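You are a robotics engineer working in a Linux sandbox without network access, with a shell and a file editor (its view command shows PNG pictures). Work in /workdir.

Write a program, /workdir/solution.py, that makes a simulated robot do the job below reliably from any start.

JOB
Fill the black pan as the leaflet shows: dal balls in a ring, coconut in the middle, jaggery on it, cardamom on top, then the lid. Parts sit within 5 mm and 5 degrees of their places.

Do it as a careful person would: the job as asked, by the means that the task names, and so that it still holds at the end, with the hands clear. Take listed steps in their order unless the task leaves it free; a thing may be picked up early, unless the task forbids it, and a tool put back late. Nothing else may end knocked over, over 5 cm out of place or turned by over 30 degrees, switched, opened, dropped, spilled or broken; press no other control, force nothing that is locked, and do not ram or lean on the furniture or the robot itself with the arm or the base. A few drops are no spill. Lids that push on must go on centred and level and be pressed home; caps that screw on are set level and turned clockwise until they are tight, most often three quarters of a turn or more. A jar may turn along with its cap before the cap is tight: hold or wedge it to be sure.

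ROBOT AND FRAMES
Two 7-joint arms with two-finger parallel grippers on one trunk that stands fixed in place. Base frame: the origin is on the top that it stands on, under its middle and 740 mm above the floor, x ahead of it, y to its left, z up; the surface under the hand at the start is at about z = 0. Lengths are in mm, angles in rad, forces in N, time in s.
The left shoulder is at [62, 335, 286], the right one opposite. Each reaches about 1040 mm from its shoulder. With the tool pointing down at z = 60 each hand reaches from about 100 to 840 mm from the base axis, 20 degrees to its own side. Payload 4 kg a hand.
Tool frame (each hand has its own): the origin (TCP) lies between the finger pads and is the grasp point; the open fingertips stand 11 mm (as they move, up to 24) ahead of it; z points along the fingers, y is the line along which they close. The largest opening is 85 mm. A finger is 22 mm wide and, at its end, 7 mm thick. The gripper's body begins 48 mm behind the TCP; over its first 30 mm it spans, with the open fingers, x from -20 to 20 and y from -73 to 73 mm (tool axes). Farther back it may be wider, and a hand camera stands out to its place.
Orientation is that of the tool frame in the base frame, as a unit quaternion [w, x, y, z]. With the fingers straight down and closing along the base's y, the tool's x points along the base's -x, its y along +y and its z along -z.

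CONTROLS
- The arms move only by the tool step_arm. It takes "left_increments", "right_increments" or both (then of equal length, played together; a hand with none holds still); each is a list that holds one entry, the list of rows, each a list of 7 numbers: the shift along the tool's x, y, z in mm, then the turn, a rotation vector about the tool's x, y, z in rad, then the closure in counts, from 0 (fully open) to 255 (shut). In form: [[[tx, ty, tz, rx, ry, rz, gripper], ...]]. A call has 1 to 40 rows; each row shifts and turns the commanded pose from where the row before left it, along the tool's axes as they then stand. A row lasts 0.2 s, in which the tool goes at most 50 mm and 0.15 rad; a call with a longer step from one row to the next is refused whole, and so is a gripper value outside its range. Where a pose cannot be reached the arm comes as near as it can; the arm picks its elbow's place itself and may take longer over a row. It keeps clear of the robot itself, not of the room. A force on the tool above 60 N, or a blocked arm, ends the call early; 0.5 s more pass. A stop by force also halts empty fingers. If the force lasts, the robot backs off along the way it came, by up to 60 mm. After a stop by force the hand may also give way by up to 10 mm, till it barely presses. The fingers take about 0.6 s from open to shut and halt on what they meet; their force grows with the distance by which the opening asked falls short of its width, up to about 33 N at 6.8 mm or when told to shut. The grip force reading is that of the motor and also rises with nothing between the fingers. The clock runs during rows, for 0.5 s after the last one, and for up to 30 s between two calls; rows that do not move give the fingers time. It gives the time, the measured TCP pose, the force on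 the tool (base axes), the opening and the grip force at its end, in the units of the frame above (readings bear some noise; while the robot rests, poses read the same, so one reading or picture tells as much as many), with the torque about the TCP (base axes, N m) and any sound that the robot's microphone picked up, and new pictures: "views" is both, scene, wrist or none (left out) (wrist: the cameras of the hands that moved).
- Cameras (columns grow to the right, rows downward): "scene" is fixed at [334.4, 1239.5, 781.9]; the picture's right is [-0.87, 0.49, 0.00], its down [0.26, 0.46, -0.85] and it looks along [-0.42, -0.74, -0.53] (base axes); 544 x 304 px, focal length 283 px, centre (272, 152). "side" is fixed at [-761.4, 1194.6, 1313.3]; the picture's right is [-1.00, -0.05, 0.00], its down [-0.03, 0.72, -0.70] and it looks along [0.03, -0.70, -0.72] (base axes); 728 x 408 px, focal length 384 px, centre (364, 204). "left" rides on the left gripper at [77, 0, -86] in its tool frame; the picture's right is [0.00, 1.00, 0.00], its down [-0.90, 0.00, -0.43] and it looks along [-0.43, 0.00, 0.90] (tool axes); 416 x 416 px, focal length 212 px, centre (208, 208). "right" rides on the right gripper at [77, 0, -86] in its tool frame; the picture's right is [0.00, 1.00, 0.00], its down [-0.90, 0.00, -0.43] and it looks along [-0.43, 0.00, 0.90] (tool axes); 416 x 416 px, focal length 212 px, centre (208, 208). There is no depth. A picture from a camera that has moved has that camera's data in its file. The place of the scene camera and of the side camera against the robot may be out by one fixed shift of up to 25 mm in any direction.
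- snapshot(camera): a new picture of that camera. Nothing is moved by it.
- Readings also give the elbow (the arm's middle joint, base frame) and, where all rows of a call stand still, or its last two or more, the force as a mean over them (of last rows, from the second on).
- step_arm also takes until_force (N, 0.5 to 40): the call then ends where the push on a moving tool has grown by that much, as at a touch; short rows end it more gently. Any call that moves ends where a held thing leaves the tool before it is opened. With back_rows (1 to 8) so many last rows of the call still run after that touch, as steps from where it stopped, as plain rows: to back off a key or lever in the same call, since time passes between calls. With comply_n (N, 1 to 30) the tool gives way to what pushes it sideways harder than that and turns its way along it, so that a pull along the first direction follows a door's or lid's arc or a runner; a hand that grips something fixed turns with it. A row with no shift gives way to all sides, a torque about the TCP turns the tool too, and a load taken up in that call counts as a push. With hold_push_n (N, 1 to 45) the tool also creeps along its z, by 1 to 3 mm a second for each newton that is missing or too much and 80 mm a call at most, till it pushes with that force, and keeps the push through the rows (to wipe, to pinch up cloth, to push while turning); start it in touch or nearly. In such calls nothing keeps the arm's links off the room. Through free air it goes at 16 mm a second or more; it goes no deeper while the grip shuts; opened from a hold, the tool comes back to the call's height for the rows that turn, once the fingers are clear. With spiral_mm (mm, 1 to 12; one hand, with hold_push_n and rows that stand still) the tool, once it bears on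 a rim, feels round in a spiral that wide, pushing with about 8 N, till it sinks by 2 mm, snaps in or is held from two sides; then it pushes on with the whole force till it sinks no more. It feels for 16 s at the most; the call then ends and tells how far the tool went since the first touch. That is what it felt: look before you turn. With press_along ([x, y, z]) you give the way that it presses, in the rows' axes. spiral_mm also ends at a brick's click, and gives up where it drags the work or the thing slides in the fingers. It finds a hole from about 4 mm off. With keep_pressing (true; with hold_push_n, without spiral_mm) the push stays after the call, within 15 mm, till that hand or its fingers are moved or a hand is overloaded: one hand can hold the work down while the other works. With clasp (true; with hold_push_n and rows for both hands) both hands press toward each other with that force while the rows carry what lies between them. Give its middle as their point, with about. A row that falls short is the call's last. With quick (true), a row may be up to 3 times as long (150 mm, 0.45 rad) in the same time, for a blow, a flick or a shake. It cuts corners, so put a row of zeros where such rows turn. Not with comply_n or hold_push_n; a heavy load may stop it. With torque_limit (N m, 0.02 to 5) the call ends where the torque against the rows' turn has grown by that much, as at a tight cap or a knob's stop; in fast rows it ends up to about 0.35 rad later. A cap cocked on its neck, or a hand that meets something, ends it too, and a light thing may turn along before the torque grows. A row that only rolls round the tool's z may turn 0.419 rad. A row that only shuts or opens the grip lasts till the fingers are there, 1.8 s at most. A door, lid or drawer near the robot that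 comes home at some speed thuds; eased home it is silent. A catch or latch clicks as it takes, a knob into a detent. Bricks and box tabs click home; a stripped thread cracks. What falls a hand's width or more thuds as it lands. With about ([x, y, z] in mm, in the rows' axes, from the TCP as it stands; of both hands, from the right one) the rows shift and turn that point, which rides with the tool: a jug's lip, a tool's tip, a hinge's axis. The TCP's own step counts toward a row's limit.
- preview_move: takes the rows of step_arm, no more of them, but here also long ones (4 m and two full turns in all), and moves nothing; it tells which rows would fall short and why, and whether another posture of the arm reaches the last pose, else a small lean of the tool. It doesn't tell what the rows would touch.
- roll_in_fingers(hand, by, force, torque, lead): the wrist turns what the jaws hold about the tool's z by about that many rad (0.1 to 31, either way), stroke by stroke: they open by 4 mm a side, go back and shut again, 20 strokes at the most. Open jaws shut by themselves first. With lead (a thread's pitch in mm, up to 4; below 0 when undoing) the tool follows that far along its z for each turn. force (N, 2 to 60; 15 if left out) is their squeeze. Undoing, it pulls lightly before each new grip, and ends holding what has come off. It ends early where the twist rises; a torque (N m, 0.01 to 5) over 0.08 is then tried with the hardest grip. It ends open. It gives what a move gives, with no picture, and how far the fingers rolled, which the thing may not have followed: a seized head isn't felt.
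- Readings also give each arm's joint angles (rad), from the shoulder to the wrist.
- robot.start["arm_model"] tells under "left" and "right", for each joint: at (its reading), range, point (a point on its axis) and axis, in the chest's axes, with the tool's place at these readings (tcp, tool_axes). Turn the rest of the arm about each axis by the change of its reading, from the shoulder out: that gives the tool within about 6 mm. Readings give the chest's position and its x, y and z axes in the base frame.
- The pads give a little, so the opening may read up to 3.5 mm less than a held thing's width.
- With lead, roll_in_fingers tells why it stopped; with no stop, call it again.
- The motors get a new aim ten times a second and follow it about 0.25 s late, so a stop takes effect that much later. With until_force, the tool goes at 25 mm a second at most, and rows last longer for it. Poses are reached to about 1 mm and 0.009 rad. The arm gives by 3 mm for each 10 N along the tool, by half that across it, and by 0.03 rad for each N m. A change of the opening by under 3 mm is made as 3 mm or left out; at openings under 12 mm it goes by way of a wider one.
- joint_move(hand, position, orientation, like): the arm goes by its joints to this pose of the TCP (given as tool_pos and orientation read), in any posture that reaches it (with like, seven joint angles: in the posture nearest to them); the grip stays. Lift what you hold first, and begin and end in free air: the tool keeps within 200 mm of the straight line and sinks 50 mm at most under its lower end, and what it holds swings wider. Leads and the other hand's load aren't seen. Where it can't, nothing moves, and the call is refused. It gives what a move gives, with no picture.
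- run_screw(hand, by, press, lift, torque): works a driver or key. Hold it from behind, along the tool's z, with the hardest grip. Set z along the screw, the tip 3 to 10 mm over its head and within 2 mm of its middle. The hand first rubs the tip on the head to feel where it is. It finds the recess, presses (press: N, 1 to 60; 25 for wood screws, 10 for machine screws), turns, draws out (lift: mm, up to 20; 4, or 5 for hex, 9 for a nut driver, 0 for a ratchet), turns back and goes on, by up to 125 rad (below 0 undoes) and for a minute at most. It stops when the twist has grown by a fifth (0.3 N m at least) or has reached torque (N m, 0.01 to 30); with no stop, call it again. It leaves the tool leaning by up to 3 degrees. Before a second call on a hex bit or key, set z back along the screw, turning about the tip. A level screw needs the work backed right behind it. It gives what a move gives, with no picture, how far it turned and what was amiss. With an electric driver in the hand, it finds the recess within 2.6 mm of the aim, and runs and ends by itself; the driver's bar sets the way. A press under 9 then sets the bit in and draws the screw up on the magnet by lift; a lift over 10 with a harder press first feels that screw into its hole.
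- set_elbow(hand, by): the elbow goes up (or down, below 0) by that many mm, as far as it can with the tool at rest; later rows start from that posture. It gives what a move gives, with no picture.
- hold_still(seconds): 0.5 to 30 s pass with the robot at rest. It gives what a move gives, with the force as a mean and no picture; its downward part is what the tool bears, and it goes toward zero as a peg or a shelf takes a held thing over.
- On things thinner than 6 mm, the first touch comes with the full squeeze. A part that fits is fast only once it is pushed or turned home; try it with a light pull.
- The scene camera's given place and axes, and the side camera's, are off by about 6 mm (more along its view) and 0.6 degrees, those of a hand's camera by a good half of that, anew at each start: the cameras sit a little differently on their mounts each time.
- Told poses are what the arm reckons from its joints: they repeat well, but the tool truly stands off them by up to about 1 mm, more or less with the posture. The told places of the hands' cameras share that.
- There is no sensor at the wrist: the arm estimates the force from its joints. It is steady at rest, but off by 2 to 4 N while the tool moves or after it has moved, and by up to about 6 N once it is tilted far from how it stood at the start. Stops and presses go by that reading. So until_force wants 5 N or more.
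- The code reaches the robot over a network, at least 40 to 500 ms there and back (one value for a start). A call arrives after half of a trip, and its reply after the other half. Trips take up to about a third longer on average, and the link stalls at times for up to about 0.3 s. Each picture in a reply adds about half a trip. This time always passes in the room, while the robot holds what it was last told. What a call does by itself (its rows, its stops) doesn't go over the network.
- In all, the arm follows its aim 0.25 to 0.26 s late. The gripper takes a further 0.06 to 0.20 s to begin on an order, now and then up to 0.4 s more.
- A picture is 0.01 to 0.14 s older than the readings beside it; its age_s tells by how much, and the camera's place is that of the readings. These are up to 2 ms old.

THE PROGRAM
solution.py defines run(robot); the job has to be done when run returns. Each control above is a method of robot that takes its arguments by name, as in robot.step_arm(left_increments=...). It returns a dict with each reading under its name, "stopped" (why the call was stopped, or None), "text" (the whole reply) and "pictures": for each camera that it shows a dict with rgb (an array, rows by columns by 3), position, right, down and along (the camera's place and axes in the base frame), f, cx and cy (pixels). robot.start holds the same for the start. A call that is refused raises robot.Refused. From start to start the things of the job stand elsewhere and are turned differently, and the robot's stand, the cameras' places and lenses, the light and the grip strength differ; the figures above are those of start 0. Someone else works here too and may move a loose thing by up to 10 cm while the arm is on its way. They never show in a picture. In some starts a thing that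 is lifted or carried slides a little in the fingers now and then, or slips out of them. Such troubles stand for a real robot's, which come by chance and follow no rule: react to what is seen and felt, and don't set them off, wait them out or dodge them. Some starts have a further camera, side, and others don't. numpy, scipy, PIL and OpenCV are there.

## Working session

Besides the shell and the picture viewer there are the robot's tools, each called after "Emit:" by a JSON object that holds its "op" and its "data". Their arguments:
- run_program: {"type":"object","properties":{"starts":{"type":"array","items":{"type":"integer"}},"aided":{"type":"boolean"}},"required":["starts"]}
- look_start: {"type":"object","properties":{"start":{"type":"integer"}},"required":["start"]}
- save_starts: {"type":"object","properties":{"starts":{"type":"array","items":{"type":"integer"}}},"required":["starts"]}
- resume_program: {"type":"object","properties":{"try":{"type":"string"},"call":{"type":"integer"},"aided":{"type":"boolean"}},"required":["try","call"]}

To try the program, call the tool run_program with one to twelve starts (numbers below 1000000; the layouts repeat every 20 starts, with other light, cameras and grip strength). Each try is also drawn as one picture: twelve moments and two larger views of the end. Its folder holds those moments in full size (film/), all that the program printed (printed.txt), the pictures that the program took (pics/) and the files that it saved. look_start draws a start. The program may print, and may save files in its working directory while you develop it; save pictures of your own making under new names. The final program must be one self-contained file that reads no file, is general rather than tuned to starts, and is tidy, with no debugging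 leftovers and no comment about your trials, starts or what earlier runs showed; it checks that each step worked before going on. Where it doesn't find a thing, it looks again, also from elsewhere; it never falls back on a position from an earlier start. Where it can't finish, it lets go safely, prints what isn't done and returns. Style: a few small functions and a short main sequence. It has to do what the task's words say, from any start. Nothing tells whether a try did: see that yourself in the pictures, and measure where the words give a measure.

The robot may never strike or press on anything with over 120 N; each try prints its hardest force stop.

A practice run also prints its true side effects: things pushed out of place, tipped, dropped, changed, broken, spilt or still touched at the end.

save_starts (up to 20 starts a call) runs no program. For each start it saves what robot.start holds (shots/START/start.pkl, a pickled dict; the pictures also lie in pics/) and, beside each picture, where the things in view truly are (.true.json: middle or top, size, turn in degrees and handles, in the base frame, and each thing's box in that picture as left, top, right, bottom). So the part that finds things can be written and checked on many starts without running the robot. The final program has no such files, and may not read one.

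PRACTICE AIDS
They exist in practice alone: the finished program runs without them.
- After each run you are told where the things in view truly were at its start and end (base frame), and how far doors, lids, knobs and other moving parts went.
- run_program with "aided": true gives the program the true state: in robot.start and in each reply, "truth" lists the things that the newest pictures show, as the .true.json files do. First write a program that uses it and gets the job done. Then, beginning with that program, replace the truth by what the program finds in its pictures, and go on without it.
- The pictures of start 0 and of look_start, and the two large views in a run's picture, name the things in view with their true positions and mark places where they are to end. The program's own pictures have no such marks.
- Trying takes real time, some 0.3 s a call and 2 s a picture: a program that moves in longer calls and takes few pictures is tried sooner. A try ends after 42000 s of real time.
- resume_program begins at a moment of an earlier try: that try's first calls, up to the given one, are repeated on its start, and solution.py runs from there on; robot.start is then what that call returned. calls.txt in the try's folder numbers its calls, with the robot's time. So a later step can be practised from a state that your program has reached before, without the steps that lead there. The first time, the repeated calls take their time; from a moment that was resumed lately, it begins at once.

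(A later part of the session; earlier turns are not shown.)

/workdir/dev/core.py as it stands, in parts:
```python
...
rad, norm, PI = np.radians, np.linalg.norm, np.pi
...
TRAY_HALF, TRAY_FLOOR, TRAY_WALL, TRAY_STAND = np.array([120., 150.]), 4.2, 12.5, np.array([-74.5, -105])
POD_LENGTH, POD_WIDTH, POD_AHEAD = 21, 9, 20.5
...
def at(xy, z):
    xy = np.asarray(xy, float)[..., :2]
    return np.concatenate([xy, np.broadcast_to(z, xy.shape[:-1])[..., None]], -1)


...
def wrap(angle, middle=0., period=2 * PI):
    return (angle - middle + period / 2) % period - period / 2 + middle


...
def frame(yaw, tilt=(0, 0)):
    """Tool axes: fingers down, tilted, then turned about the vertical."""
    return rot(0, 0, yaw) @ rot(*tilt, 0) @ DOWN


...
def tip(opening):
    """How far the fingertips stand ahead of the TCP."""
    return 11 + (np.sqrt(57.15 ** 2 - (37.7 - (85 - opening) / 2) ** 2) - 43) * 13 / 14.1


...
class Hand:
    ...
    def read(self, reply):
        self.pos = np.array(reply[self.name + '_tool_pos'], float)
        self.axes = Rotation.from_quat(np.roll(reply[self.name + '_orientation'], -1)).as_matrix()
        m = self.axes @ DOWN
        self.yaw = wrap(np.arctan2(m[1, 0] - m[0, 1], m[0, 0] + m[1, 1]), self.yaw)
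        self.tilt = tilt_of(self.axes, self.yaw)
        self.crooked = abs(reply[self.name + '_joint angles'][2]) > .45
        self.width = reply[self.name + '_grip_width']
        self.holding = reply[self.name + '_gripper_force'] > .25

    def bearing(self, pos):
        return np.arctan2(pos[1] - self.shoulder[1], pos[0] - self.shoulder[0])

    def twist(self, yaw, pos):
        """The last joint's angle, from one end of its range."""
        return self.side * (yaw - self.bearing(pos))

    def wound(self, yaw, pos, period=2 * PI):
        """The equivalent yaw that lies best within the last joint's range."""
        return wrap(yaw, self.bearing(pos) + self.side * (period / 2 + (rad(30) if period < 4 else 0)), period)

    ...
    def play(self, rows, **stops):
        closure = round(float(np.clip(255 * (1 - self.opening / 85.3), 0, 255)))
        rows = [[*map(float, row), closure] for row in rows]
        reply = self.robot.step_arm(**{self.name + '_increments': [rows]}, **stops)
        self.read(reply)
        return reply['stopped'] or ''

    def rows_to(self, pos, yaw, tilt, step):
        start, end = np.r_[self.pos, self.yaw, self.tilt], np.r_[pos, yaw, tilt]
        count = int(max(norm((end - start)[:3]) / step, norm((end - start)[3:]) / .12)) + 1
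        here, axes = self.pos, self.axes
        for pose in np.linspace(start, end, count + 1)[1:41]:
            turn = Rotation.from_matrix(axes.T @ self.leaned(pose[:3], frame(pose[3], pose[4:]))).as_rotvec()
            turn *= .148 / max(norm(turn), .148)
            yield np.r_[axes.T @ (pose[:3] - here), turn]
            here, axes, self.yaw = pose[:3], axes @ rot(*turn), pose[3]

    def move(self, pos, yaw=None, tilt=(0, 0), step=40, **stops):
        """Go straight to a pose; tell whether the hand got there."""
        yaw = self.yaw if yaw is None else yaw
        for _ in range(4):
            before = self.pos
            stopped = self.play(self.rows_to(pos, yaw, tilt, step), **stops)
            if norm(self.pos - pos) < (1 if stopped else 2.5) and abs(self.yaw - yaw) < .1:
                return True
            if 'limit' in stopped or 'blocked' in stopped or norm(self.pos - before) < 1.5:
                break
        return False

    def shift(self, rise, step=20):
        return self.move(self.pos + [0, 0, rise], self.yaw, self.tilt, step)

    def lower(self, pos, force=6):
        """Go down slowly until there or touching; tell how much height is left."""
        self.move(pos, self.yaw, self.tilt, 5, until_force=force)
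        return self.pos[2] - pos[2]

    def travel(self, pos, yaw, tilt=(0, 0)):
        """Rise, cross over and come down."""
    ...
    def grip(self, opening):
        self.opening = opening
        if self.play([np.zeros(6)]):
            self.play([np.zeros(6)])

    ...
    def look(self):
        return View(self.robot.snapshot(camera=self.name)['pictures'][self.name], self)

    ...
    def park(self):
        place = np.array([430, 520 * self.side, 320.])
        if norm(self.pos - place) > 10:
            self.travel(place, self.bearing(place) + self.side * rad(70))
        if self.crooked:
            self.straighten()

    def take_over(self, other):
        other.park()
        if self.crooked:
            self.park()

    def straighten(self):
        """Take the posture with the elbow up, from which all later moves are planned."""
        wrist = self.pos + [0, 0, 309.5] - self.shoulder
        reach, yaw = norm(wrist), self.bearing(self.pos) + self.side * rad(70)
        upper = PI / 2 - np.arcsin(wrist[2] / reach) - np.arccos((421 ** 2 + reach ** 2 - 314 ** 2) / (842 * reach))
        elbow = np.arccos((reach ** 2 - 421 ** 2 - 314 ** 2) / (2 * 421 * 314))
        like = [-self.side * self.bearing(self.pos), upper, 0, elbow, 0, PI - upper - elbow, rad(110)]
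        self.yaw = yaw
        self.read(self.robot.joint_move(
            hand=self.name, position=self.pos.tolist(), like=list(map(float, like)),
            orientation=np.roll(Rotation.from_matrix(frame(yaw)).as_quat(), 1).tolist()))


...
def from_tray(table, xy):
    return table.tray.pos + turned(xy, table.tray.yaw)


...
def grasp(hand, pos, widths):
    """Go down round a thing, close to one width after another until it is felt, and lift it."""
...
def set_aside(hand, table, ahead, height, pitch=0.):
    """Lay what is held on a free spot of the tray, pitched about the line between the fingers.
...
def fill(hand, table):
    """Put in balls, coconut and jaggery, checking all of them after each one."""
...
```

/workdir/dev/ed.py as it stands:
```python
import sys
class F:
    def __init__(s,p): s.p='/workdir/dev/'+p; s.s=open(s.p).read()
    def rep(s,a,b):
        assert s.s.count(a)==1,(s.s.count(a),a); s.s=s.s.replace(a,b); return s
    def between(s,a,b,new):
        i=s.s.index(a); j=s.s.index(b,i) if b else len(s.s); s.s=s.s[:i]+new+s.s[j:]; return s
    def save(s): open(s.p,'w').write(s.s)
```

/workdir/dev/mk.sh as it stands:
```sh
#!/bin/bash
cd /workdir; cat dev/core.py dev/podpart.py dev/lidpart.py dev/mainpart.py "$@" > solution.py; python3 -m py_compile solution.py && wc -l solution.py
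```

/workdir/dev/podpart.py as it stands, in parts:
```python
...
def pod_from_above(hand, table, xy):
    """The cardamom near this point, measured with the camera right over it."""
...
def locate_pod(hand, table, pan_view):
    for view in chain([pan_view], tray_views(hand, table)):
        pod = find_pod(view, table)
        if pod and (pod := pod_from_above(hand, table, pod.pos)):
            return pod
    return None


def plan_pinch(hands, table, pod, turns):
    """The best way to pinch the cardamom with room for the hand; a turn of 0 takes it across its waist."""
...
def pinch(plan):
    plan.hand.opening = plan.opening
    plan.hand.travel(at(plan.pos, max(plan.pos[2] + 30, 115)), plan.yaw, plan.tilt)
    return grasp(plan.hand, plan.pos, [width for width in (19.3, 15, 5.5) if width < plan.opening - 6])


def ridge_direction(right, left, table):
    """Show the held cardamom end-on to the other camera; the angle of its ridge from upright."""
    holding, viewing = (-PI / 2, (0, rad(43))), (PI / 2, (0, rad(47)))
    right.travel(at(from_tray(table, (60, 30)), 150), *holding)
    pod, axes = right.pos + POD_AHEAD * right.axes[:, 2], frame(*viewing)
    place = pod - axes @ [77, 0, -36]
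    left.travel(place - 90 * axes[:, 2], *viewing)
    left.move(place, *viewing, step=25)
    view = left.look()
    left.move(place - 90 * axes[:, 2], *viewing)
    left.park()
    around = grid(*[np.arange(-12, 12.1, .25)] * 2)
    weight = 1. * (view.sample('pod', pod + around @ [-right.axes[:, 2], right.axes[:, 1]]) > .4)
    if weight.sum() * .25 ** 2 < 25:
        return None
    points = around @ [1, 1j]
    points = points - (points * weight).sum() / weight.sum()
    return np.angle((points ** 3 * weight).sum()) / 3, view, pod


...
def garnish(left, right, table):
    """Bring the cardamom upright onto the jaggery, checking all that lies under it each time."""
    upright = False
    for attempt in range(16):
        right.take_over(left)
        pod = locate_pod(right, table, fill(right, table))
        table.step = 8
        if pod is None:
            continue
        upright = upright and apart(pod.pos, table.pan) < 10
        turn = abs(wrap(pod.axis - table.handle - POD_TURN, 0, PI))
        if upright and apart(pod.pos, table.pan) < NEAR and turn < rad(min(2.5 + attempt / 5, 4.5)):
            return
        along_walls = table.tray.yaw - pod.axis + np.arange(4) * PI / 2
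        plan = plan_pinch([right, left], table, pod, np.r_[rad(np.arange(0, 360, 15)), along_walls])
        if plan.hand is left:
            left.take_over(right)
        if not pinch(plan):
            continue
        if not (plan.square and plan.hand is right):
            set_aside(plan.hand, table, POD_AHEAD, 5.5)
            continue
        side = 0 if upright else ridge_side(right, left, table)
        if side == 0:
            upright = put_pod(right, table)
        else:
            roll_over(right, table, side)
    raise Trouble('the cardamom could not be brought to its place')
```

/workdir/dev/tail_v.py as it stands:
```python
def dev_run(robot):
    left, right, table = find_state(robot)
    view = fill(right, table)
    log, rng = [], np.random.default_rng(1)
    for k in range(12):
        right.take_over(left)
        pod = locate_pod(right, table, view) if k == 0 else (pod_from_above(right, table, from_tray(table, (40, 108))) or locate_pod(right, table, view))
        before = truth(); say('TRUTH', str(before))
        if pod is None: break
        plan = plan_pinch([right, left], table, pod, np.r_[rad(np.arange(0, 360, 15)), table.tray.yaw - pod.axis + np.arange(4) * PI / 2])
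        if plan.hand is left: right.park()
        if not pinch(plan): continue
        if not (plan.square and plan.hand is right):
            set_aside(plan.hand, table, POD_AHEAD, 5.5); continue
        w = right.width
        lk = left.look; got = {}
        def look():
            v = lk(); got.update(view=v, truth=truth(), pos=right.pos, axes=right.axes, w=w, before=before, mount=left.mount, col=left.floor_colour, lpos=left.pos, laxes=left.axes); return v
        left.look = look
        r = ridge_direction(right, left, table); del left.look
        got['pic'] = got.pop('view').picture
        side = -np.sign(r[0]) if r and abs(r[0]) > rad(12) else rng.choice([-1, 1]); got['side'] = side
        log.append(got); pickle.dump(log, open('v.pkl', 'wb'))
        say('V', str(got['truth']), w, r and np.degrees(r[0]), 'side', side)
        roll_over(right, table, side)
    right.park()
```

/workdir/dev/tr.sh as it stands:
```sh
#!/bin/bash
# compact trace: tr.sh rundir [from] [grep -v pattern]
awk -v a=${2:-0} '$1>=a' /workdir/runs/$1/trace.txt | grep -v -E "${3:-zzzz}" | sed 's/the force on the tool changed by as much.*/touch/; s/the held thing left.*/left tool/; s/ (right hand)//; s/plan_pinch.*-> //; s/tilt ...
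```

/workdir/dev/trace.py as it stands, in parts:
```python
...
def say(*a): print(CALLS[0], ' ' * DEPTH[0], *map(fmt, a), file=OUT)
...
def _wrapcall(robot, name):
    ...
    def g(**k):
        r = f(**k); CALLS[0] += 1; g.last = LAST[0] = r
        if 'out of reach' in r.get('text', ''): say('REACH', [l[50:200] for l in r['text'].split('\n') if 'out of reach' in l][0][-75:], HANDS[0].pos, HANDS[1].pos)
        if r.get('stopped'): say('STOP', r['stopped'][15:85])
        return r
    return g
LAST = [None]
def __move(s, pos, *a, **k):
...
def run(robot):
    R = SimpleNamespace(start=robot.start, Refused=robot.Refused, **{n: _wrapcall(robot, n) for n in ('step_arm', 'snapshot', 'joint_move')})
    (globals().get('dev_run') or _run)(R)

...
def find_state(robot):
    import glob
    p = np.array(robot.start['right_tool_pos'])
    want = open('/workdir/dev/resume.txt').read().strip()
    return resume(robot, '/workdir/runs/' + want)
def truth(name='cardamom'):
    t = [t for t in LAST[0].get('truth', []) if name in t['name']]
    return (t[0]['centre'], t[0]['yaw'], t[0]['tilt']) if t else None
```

View /workdir/v/s.png

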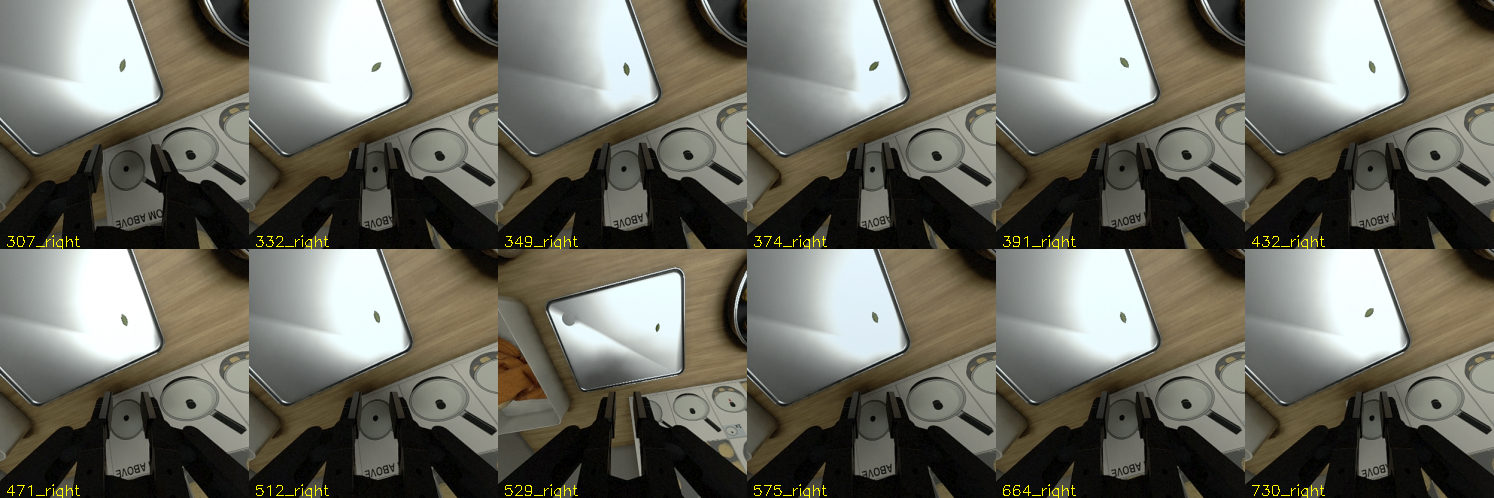

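```bash
cd /workdir && python3 - <<'E'
import sys; sys.path.insert(0,'/workdir/dev')
from ed import F
f=F('core.py')
f.rep("[2]) > .45","[2]) > .3")
f.rep("""        for pose in np.linspace(start, end, count + 1)[1:41]:
""","""        for pose in np.linspace(start, end, count + 1)[1:41 if norm((end - start)[3:]) < 1.6 else 12]:
""")
f.between("    def move(self","    def shift(",'''    def move(self, pos, yaw=None, tilt=(0, 0), step=40, **stops):
        """Go straight to a pose, keeping the elbow up; tell whether the hand got there."""
        yaw = self.yaw if yaw is None else yaw
        for _ in range(4 if stops else 8):
            if self.crooked and self.pos[2] > 80:
                self.read(self.robot.set_elbow(hand=self.name, by=200))
            before = self.pos, self.yaw
            stopped = self.play(self.rows_to(pos, yaw, tilt, step), **stops)
            if norm(self.pos - pos) < (1 if stopped else 2.5) and abs(self.yaw - yaw) < .1:
                return True
            if 'limit' in stopped or 'blocked' in stopped or norm(self.pos - before[0]) + 10 * abs(self.yaw - before[1]) < 1.5:
                break
        return False

''')
f.between("        if self.crooked:\n            self.straighten()","    def straighten","\n")
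f.save()
F('podpart.py').rep("right.take_over(left)","left.park()").rep("left.take_over(right)","right.park()").save()
F('mainpart.py').rep("left.take_over(right)","right.park()").save()
f=F('trace.py')
f.rep("'joint_move')","'joint_move', 'set_elbow')").rep("        if r.get('stopped')","        if name == 'set_elbow': say('elbow', k['hand'][0], J3.get(k['hand']), r[k['hand'] + '_joint angles'][2])\n        for h in ('left', 'right'): J3[h] = r[h + '_joint angles'][2] if h + '_joint angles' in r else J3.get(h)\n        if r.get('stopped')").rep("LAST = [None]","LAST = [None]; J3 = {}")
f.save()
E
cat > dev/tail_r.py <<'E'


def dev_run(robot):
    left, right, table = find_state(robot)
    view = fill(right, table)
    pod = locate_pod(right, table, view)
    plan = plan_pinch([right, left], table, pod, np.r_[rad(np.arange(0, 360, 15)), table.tray.yaw - pod.axis + np.arange(4) * PI / 2])
    right.park(); pinch(plan); set_aside(left, table, POD_AHEAD, 5.5)
    xy, ridge = left.pos[:2], rad(47)
    sets = [(0, 80, 30), (-20, 66, 14), (0, 85, 40), (-20, 75, 22)]
    n = 0
    for k in range(22):
        pod = pod_from_above(left, table, xy) or locate_pod(left, table, view)
        t0 = truth()
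        if t0 is None: t0 = (0, 0, -1)
        if t0[2] == 0: b, p, h = 0, 75, 22; ridge = left.bearing(pod.pos)
        else: b, p, h = sets[n % 4]; n += 1
        yaw = left.wound(wrap(pod.axis + PI / 2, ridge + PI, PI), pod.pos)
        if abs(left.twist(yaw, pod.pos) - PI) > rad(165): say('twist!'); yaw = left.wound(yaw + PI, pod.pos)
        axes = frame(yaw, (0, rad(b))); s = 7.5 if b else 0
        corner = axes @ [11, 0, tip(20)]
        centre = axes @ [s, 0, tip(20)]
        tcp = at(pod.pos[:2] - centre[:2], pod.pos[2] - .8 - corner[2])
        left.opening = 29; left.travel(at(tcp, 100), yaw, (0, rad(b)))
        ok = grasp(left, tcp, [19.3, 15]); w = left.width
        if not ok: say('R', t0[2], (b, p, h), 'no grip'); continue
        local = axes.T @ (pod.pos + [0, 0, 3] - tcp)
        spot = from_tray(table, (-35, -85)); y2 = left.bearing(spot) + PI; A = frame(y2, (0, rad(p)))
        target = at(spot, TRAY_FLOOR + h) - A @ local
        left.travel(at(spot, 130), y2); left.move(at(target, 110), y2, (0, rad(p)))
        left.look(); t1 = truth()
        rest = left.lower(target); j = LAST[0]['left_joint angles']; left.grip(28); left.shift(80); left.move(at(spot, 145), y2)
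        xy = spot; ridge = y2 if t0[2] == 0 else y2 + PI
        pod = pod_from_above(left, table, xy); t2 = truth()
        say('R', t0[2], (b, p, h), 'w', w, 'held', str(t1 and t1[1:]), 'rest', rest, '->', str(t2 and t2[1:]), pod and pod.pos[:2] - spot, 'j', np.array(j))
        if pod: xy = pod.pos[:2]
    left.park()
E
dev/mk.sh dev/trace.py dev/tail_r.py
```

```text
1104 solution.py
```

Emit:
{"op": "resume_program", "data": {"try": "024_start36", "call": 235, "aided": true}}

```text
start 36: the program ran to its end; ended at 1441 s after 523 calls; force stops 0; side effects: none; picture: runs/027_start36/film.png
truly, at the start (base frame, mm): black puran pan middle [338.0, 203.0, 25.0], turned -91.0 degrees; dal ball middle [233.0, -60.0, 21.0], turned 90.0 degrees; dal ball middle [233.0, -135.0, 21.0], turned 140.0 degrees; dal ball middle [308.0, -60.0, 21.0], turned -170.0 degrees; dal ball middle [308.0, -135.0, 21.0], turned -120.0 degrees; dal ball middle [383.0, -60.0, 21.0], turned -70.0 degrees; dal ball middle [383.0, -135.0, 21.0], turned -20.0 degrees; coconut cake middle [373.0, -235.0, 14.0], turned 90.0 degrees; jaggery block middle [286.0, -212.0, 15.0], turned 90.0 degrees; large cardamom middle [251.0, -321.0, 4.0], turned 73.0 degrees; glass lid middle [298.0, 459.0, 34.0], turned -91.0 degrees; ingredient tray middle [308.0, -160.0, 9.0], turned -90.0 degrees; puran leaflet middle [574.0, 33.0, 133.0], turned -91.0 degrees; orange t-shirt middle [327.0, -468.0, 36.0], its own corners (two of the hem, then the upper outer ends) [[323.0, -389.0, 5.0], [331.0, -461.0, 5.0], [229.0, -517.0, 5.0], [404.0, -413.0, 5.0]], the middle of its top edge [305.0, -552.0, 9.0], 21% lying open; washing basket middle [318.0, -465.0, 40.0], turned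 -180.0 degrees
truly, at the end (base frame, mm): black puran pan middle [338.0, 203.0, 25.0], turned -91.0 degrees; dal ball middle [241.0, 205.0, 22.0], turned 64.0 degrees; dal ball middle [359.0, 134.0, 22.0], turned 129.0 degrees; dal ball middle [304.0, 241.0, 22.0], turned 100.0 degrees; dal ball middle [360.0, 201.0, 22.0], turned -50.0 degrees; dal ball middle [301.0, 102.0, 22.0], turned -80.0 degrees; coconut cake middle [302.0, 168.0, 15.0], turned 136.0 degrees; jaggery block middle [302.0, 168.0, 36.0], turned 127.0 degrees; large cardamom middle [271.0, -241.0, 8.0], turned 118.0 degrees; glass lid middle [298.0, 459.0, 34.0], turned -91.0 degrees; orange t-shirt middle [328.0, -468.0, 36.0], its own corners (two of the hem, then the upper outer ends) [[323.0, -389.0, 5.0], [331.0, -461.0, 5.0], [229.0, -518.0, 5.0], [404.0, -414.0, 5.0]], the middle of its top edge [305.0, -552.0, 9.0], 21% lying open; washing basket middle [318.0, -465.0, 40.0], turned 180.0 degrees; red napkin middle [343.0, 679.0, 15.0], its own corners [[310.0, 650.0, 1.0], [253.0, 709.0, 7.0], [312.0, 740.0, 3.0], [435.0, 583.0, 1.0]], 33% lying open
truly, parts that move: poli box left back ear turns from 90 (shut) to 0 (open) degrees: 0 at the start, 0 to 0 on the way, 0 at the end; poli box left lid wing turns from 90 (shut) to 0 (open) degrees: 0 at the start, 0 to 0 on the way, 0 at the end; poli box left side turns from 90 (shut) to 0 (open) degrees: 0 at the start, 0 to 0 on the way, 0 at the end
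```

```bash
cd /workdir && dev/tr.sh 027_start36 0 "set_aside|roll_over|pod_from|hand=|grip|touch" | head -70
```

```text
236 REACH arm can: row 1 [431.8 518.9 320.1] [325.2 152.9 190.4]
236 elbow r None 0.42
238 pan [303.6 168.7] 43.97 off [3.3 3.7 1.6 2.3 2. 1.4 1.8 3.1]
239 REACH arm can: row 1 [431.8 518.9 320.1] [325.8 153.1 190.1]
239 elbow r 0.43 0.17
247 REACH arm can: row 1 [431.8 518.9 320.1] [ 283. -392.2 161.4]
247 elbow r 0.46 0.45
250 REACH arm can: row 1 [431.8 518.9 320.1] [ 283. -391.1 145.3]
250 elbow r 0.45 0.45
252 REACH arm can: row 1 [431.8 518.9 320.1] [ 283.8 -390.8 225.9]
252 elbow r 0.41 0.41
255 REACH rm can: row 1 [354.9 162. 251.3] [ 429.6 -520.8 320.7]
255 elbow l 0.61 0.61
257 REACH rm can: row 1 [ 280. -195.2 184.1] [ 429.6 -520.8 320.7]
257 elbow l 0.66 0.38
259 REACH rm can: row 1 [ 251.9 -325.4 159.5] [ 429.6 -520.8 320.7]
259 elbow l 0.45 0.20
267 REACH rm can: row 1 [ 322. -124.1 104.5] [ 429.6 -520.8 320.7]
267 elbow l -0.46 -0.35
269 REACH rm can: row 1 [348.3 -52.2 110.5] [ 429.6 -520.8 320.7]
269 elbow l -0.61 -0.34
273 REACH rm can: row 1 [348.4 -52.1 100.3] [ 429.6 -520.8 320.7]
273 elbow l -0.34 -0.11
277 REACH rm can: row 1 [422.1 -29.3 145. ] [ 429.6 -520.8 320.7]
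277 elbow l -0.34 -0.10
280 REACH rm can: row 1 [369.5 -47.9 144.9] [ 429.6 -520.8 320.7]
280 elbow l 0.58 0.48
282 REACH rm can: row 1 [346.7 -55.3 145.6] [ 429.6 -520.8 320.7]
282 elbow l 0.74 0.46
284 REACH rm can: row 1 [348.1 -55.3 99.1] [ 429.6 -520.8 320.7]
284 elbow l 0.43 0.26
293 REACH rm can: row 1 [ 266.6 -226. 110.4] [ 429.6 -520.8 320.7]
293 elbow l 0.34 0.23
294 STOP 15 (left hand): touch
295 STOP 1 (left hand): touch
295 short L [ 267.1 -226.7 37.7] [ 0.6 -0.5 3.7] {'until_force': 6}
300 REACH rm can: row 1 [ 327. -244.9 144.5] [ 429.6 -520.8 320.7]
300 elbow l -0.40 -0.21
302 R 114 (0 80 30) w 20.50 held (-82.0, 35) rest 3.72 -> (123.0, 114) [-5.5 14.6] j [ 1.4 1.3 0.2 2.2 -0.1 -1.8 -0.2]
303 REACH rm can: row 1 [ 350.9 -244.3 144.3] [ 429.6 -520.8 320.7]
303 elbow l -0.34 -0.15
317 short L [ 266.2 -224.4 20.9] [ 0.8 -0.8 2.7] {'until_force': 6}
324 R 114 (-20 66 14) w 20.50 held (111.0, 159) rest 2.74 -> (111.0, 180) [ 3. -3.3] j [ 1. 1.2 -0.2 2.2 0. -1.4 0.2]
337 REACH rm can: row 1 [ 267.1 -226.1 110. ] [ 429.6 -520.8 320.7]
337 elbow l -0.44 -0.20
338 STOP 13 (left hand): touch
339 STOP 1 (left hand): touch
339 short L [ 267. -226.5 45.9] [-0.2 0.6 3.8] {'until_force': 6}
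345 R 180 (0 85 40) w 20.50 held (115.0, 95) rest 3.75 -> (111.0, 114) [ 1.4 -1.9] j [ 1.1 1.4 -0.2 2.2 0.1 -1.9 0.2]
346 REACH rm can: row 1 [ 351. -245. 144.7] [ 429.6 -520.8 320.7]
346 elbow l -0.31 -0.04
350 REACH : joint 6 at its end (1 is at the shoulder); short by 3.0 mm and 0.087 rad) [ 302.5 -247.2 144.5] [ 429.6 -520.8 320.7]
351 REACH 1: joint 6 at its end (1 is at the shoulder); short by 3.0 mm and 0.07 rad) [ 279.6 -248.1 145.8] [ 429.6 -520.8 320.7]
351 short L [ 275.9 -248.2 145.5] [2.7 0.6 0. ] {}
357 REACH rm can: row 1 [ 274.1 -245.6 129.7] [ 429.6 -520.8 320.7]
357 elbow l 0.40 0.23
360 STOP 18 (left hand): touch
361 STOP 2 (left hand): touch
361 short L [ 266.2 -224.2 25.3] [-0.2 -1.1 8. ] {'until_force': 6}
367 R 114 (-20 75 22) w 20.50 held (-72.0, 21) rest 7.95 -> (-70.0, 0) [-0.6 3.3] j [ 1. 1.3 -0.2 2.2 0.1 -1.7 0.3]
368 REACH rm can: row 1 [ 351.7 -243.9 145.7] [ 429.6 -520.8 320.7]
368 elbow l -0.31 -0.03
373 REACH rm can: row 1 [ 272.7 -241.6 144.9] [ 429.6 -520.8 320.7]
373 elbow l 0.36 0.20
389 R 0 (0 75 22) w 20.50 held (-64.0, 75) rest 1.82 -> (110.0, 114) [-1.3 4.1] j [ 1. 1.3 -0.2 2.2 0.1 -1.6 0.3]
390 REACH rm can: row 1 [ 350.3 -244.5 145.4] [ 429.6 -520.8 320.7]
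390 elbow l -0.32 -0.05
392 twist!
395 REACH rm can: row 1 [ 272.9 -240.5 145. ] [ 429.6 -520.8 320.7]
395 elbow l 0.36 0.21
```

```bash
cd /workdir; dev/tr.sh 027_start36 0 "set_aside|roll_over|pod_from|hand=|grip [0-9]|touch|elbow|arm can|rm can|short" | cut -c1-120 | tail -n +4; grep -c elbow runs/027_start36/trace.txt
```

```text
302 R 114 (0 80 30) w 20.50 held (-82.0, 35) rest 3.72 -> (123.0, 114) [-5.5 14.6] j [ 1.4 1.3 0.2 2.2 -0.1 -1.8 -0.2]
324 R 114 (-20 66 14) w 20.50 held (111.0, 159) rest 2.74 -> (111.0, 180) [ 3. -3.3] j [ 1. 1.2 -0.2 2.2 0. -1.4 0.2]
338 STOP 13 (left hand): touch
339 STOP 1 (left hand): touch
345 R 180 (0 85 40) w 20.50 held (115.0, 95) rest 3.75 -> (111.0, 114) [ 1.4 -1.9] j [ 1.1 1.4 -0.2 2.2 0.1 -1.9 0.2]
360 STOP 18 (left hand): touch
361 STOP 2 (left hand): touch
367 R 114 (-20 75 22) w 20.50 held (-72.0, 21) rest 7.95 -> (-70.0, 0) [-0.6 3.3] j [ 1. 1.3 -0.2 2.2 0.1 -1.7 0.3]
389 R 0 (0 75 22) w 20.50 held (-64.0, 75) rest 1.82 -> (110.0, 114) [-1.3 4.1] j [ 1. 1.3 -0.2 2.2 0.1 -1.6 0.3]
392 twist!
404 STOP 15 (left hand): touch
405 STOP 1 (left hand): touch
411 R 114 (0 80 30) w 20.50 held (111.0, 165) rest 3.32 [ 2.1 -1.1] j [ 1. 1.3 -0.2 2.2 0.1 -1.8 0.2]
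426 STOP 18 (left hand): touch
434 R -1 (-20 66 14) w 20.50 held (157.0, 95) rest 2.84 -> (110.0, 114) [ 2.1 -2. ] j [ 1.2 1.2 -0. 2.2 -0. -1.4 0. ]
449 STOP 13 (left hand): touch
457 R 114 (0 85 40) w 20.50 held (-70.0, 29) rest 2.35 -> (60.0, 114) [ 0.8 16.4] j [ 1.2 1.4 -0.1 2.2 0. -1.9 0.1]
472 R 114 (-20 75 22) no grip
494 STOP 15 (left hand): touch
495 STOP 1 (left hand): touch
501 R 114 (0 80 30) w 20.50 held (108.0, 165) rest 4.12 -> (75.0, 114) [ 0.5 -8.8] j [ 1.1 1.3 -0.1 2.2 0.1 -1.8 0.1]
513 STOP 18 (left hand): touch
521 R 114 (-20 66 14) w 20.20 held (110.0, 159) rest 3.04 -> (96.0, 180) [ 2.3 -4.6] j [ 1.1 1.2 -0.1 2.2 0. -1.4 0.1]
529 STOP 1 (left hand): left tool
537 STOP 13 (left hand): touch
545 R 180 (0 85 40) w 19.10 held (113.0, 95) rest 3.25 -> (151.0, 114) [ 10.9 -11.6] j [ 1.1 1.4 -0.1 2.2 0.1 -1.9 0.1]
563 STOP 17 (left hand): touch
564 STOP 2 (left hand): touch
570 R 114 (-20 75 22) w 19.10 held (107.0, 150) rest 8.05 -> (147.0, 114) [-1.6 2.8] j [ 1.2 1.3 -0. 2.2 0. -1.7 0. ]
582 R 114 (0 80 30) no grip
613 R 114 (-20 66 14) w 18.00 held (-70.0, 29) rest 2.64 -> (-75.0, 0) [1.9 3.7] j [ 1. 1.2 -0.2 2.2 0. -1.4 0.2]
637 R 0 (0 75 22) w 18.40 held (-64.0, 75) rest 1.82 -> (111.0, 114) [-0.5 3.7] j [ 1.1 1.3 -0.2 2.2 0.1 -1.6 0.2]
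639 twist!
648 R 114 (0 85 40) no grip
652 twist!
656 STOP 15 (left hand): touch
667 STOP 17 (left hand): touch
668 STOP 2 (left hand): touch
674 R 114 (-20 75 22) w 18.40 held (110.0, 151) rest 7.55 -> (110.0, 114) [-0.1 2.9] j [ 1.1 1.3 -0.1 2.2 0. -1.7 0.1]
687 R 114 (0 80 30) no grip
702 R 114 (-20 66 14) no grip
722 STOP 13 (left hand): touch
723 STOP 1 (left hand): touch
729 R 114 (0 85 40) w 18.40 held (-70.0, 29) rest 3.75 -> (-68.0, 0) [0.6 2.5] j [ 1.2 1.4 -0.1 2.2 0. -1.9 0.1]
747 STOP 16 (left hand): touch
755 R 0 (0 75 22) w 18.40 held (-61.0, 75) rest 2.12 -> (118.0, 114) [-1.8 4.3] j [ 1.1 1.3 -0.2 2.2 0.1 -1.6 0.2]
50
```

```bash
cd /workdir && dev/tr.sh 027_start36 455 "set_aside|roll_over|hand=|touch|elbow|arm can|rm can|short|grip 2[89]" | awk '$1<473 || ($1>570 && $1<715)' | cut -c1-100
```

```text
457 pod_from_above (L T [ 274. -245.2]) -> <pos=[ 274.8 -228.8 4.2] axis=-0.48>
457 R 114 (0 85 40) w 20.50 held (-70.0, 29) rest 2.35 -> (60.0, 114) [ 0.8 16.4] j [ 1.2 1.4 -0.1 2
460 pod_from_above (L T [ 274.8 -228.8]) -> <pos=[ 275. -228.5 4.2] axis=-0.51>
464 grip 19.30 18.00 0.10 [ 274.6 -229.9 30.4] 61 j3 0.19
467 grip 15 13.30 0.40 [ 274.5 -230.3 30.5] 61 j3 0.19
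472 R 114 (-20 75 22) no grip
573 pod_from_above (L T [ 272.8 -243.3]) -> <pos=[ 272.7 -243.3 4.2] axis=0.98>
578 grip 19.30 19.40 0.60 [ 272.4 -243.9 28.2] 146 j3 0.25
582 R 114 (0 80 30) no grip
586 pod_from_above (L T [ 272.8 -243.3]) -> <pos=[ 273.3 -242.6 4.2] axis=0.98>
593 grip 19.30 19.10 0.10 [ 274.9 -243.3 30.7] 146 j3 0.31
596 grip 15 18.40 14.80 [ 274.6 -243.7 30.4] 146 j3 0.31
613 pod_from_above (L T [ 274.4 -246.1]) -> <pos=[ 276.2 -242.4 4.2] axis=0.25>
613 R 114 (-20 66 14) w 18.00 held (-70.0, 29) rest 2.64 -> (-75.0, 0) [1.9 3.7] j [ 1. 1.2 -0.2 2.2
616 pod_from_above (L T [ 276.2 -242.4]) -> <pos=[ 276.1 -242.4 4.2] axis=0.23>
622 grip 19.30 19.40 0.10 [ 277.1 -242.9 28.4] 103 j3 0.10
625 grip 15 18.40 11.60 [ 277.1 -242.9 28.4] 103 j3 0.10
637 pod_from_above (L T [ 274.4 -246.1]) -> <pos=[ 273.9 -242.5 4.2] axis=0.34>
637 R 0 (0 75 22) w 18.40 held (-64.0, 75) rest 1.82 -> (111.0, 114) [-0.5 3.7] j [ 1.1 1.3 -0.2 2.2
639 pod_from_above (L T [ 273.9 -242.5]) -> <pos=[ 274. -242.3 4.2] axis=0.35>
639 twist!
644 grip 19.30 19.40 0.60 [ 272. -243.6 28.2] 110 j3 0.14
648 R 114 (0 85 40) no grip
652 pod_from_above (L T [ 273.9 -242.5]) -> <pos=[ 273.8 -242. 4.2] axis=0.31>
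652 twist!
656 STOP 15 (left hand): touch
658 grip 19.30 19.40 0.10 [ 274. -244.2 30.4] 107 j3 0.08
661 grip 15 18.40 12.40 [ 273.4 -243.6 30.9] 108 j3 0.08
667 STOP 17 (left hand): touch
668 STOP 2 (left hand): touch
674 pod_from_above (L T [ 274.4 -246.1]) -> <pos=[ 274.3 -243.3 4.2] axis=0.35>
674 R 114 (-20 75 22) w 18.40 held (110.0, 151) rest 7.55 -> (110.0, 114) [-0.1 2.9] j [ 1.1 1.3 -0.
677 pod_from_above (L T [ 274.3 -243.3]) -> <pos=[ 274.3 -243.2 4.2] axis=0.36>
683 grip 19.30 19.40 0.50 [ 275. -243.5 28.3] 111 j3 0.27
687 R 114 (0 80 30) no grip
692 pod_from_above (L T [ 274.3 -243.3]) -> <pos=[ 275. -242.9 4.2] axis=0.38>
697 grip 19.30 19.40 0.20 [ 275.4 -245.5 30.6] 112 j3 0.20
702 R 114 (-20 66 14) no grip
706 pod_from_above (L T [ 274.3 -243.3]) -> <pos=[ 274.6 -242.8 4.2] axis=0.36>
712 grip 19.30 19.40 0.00 [ 273.3 -243.4 28.3] 111 j3 0.26
```

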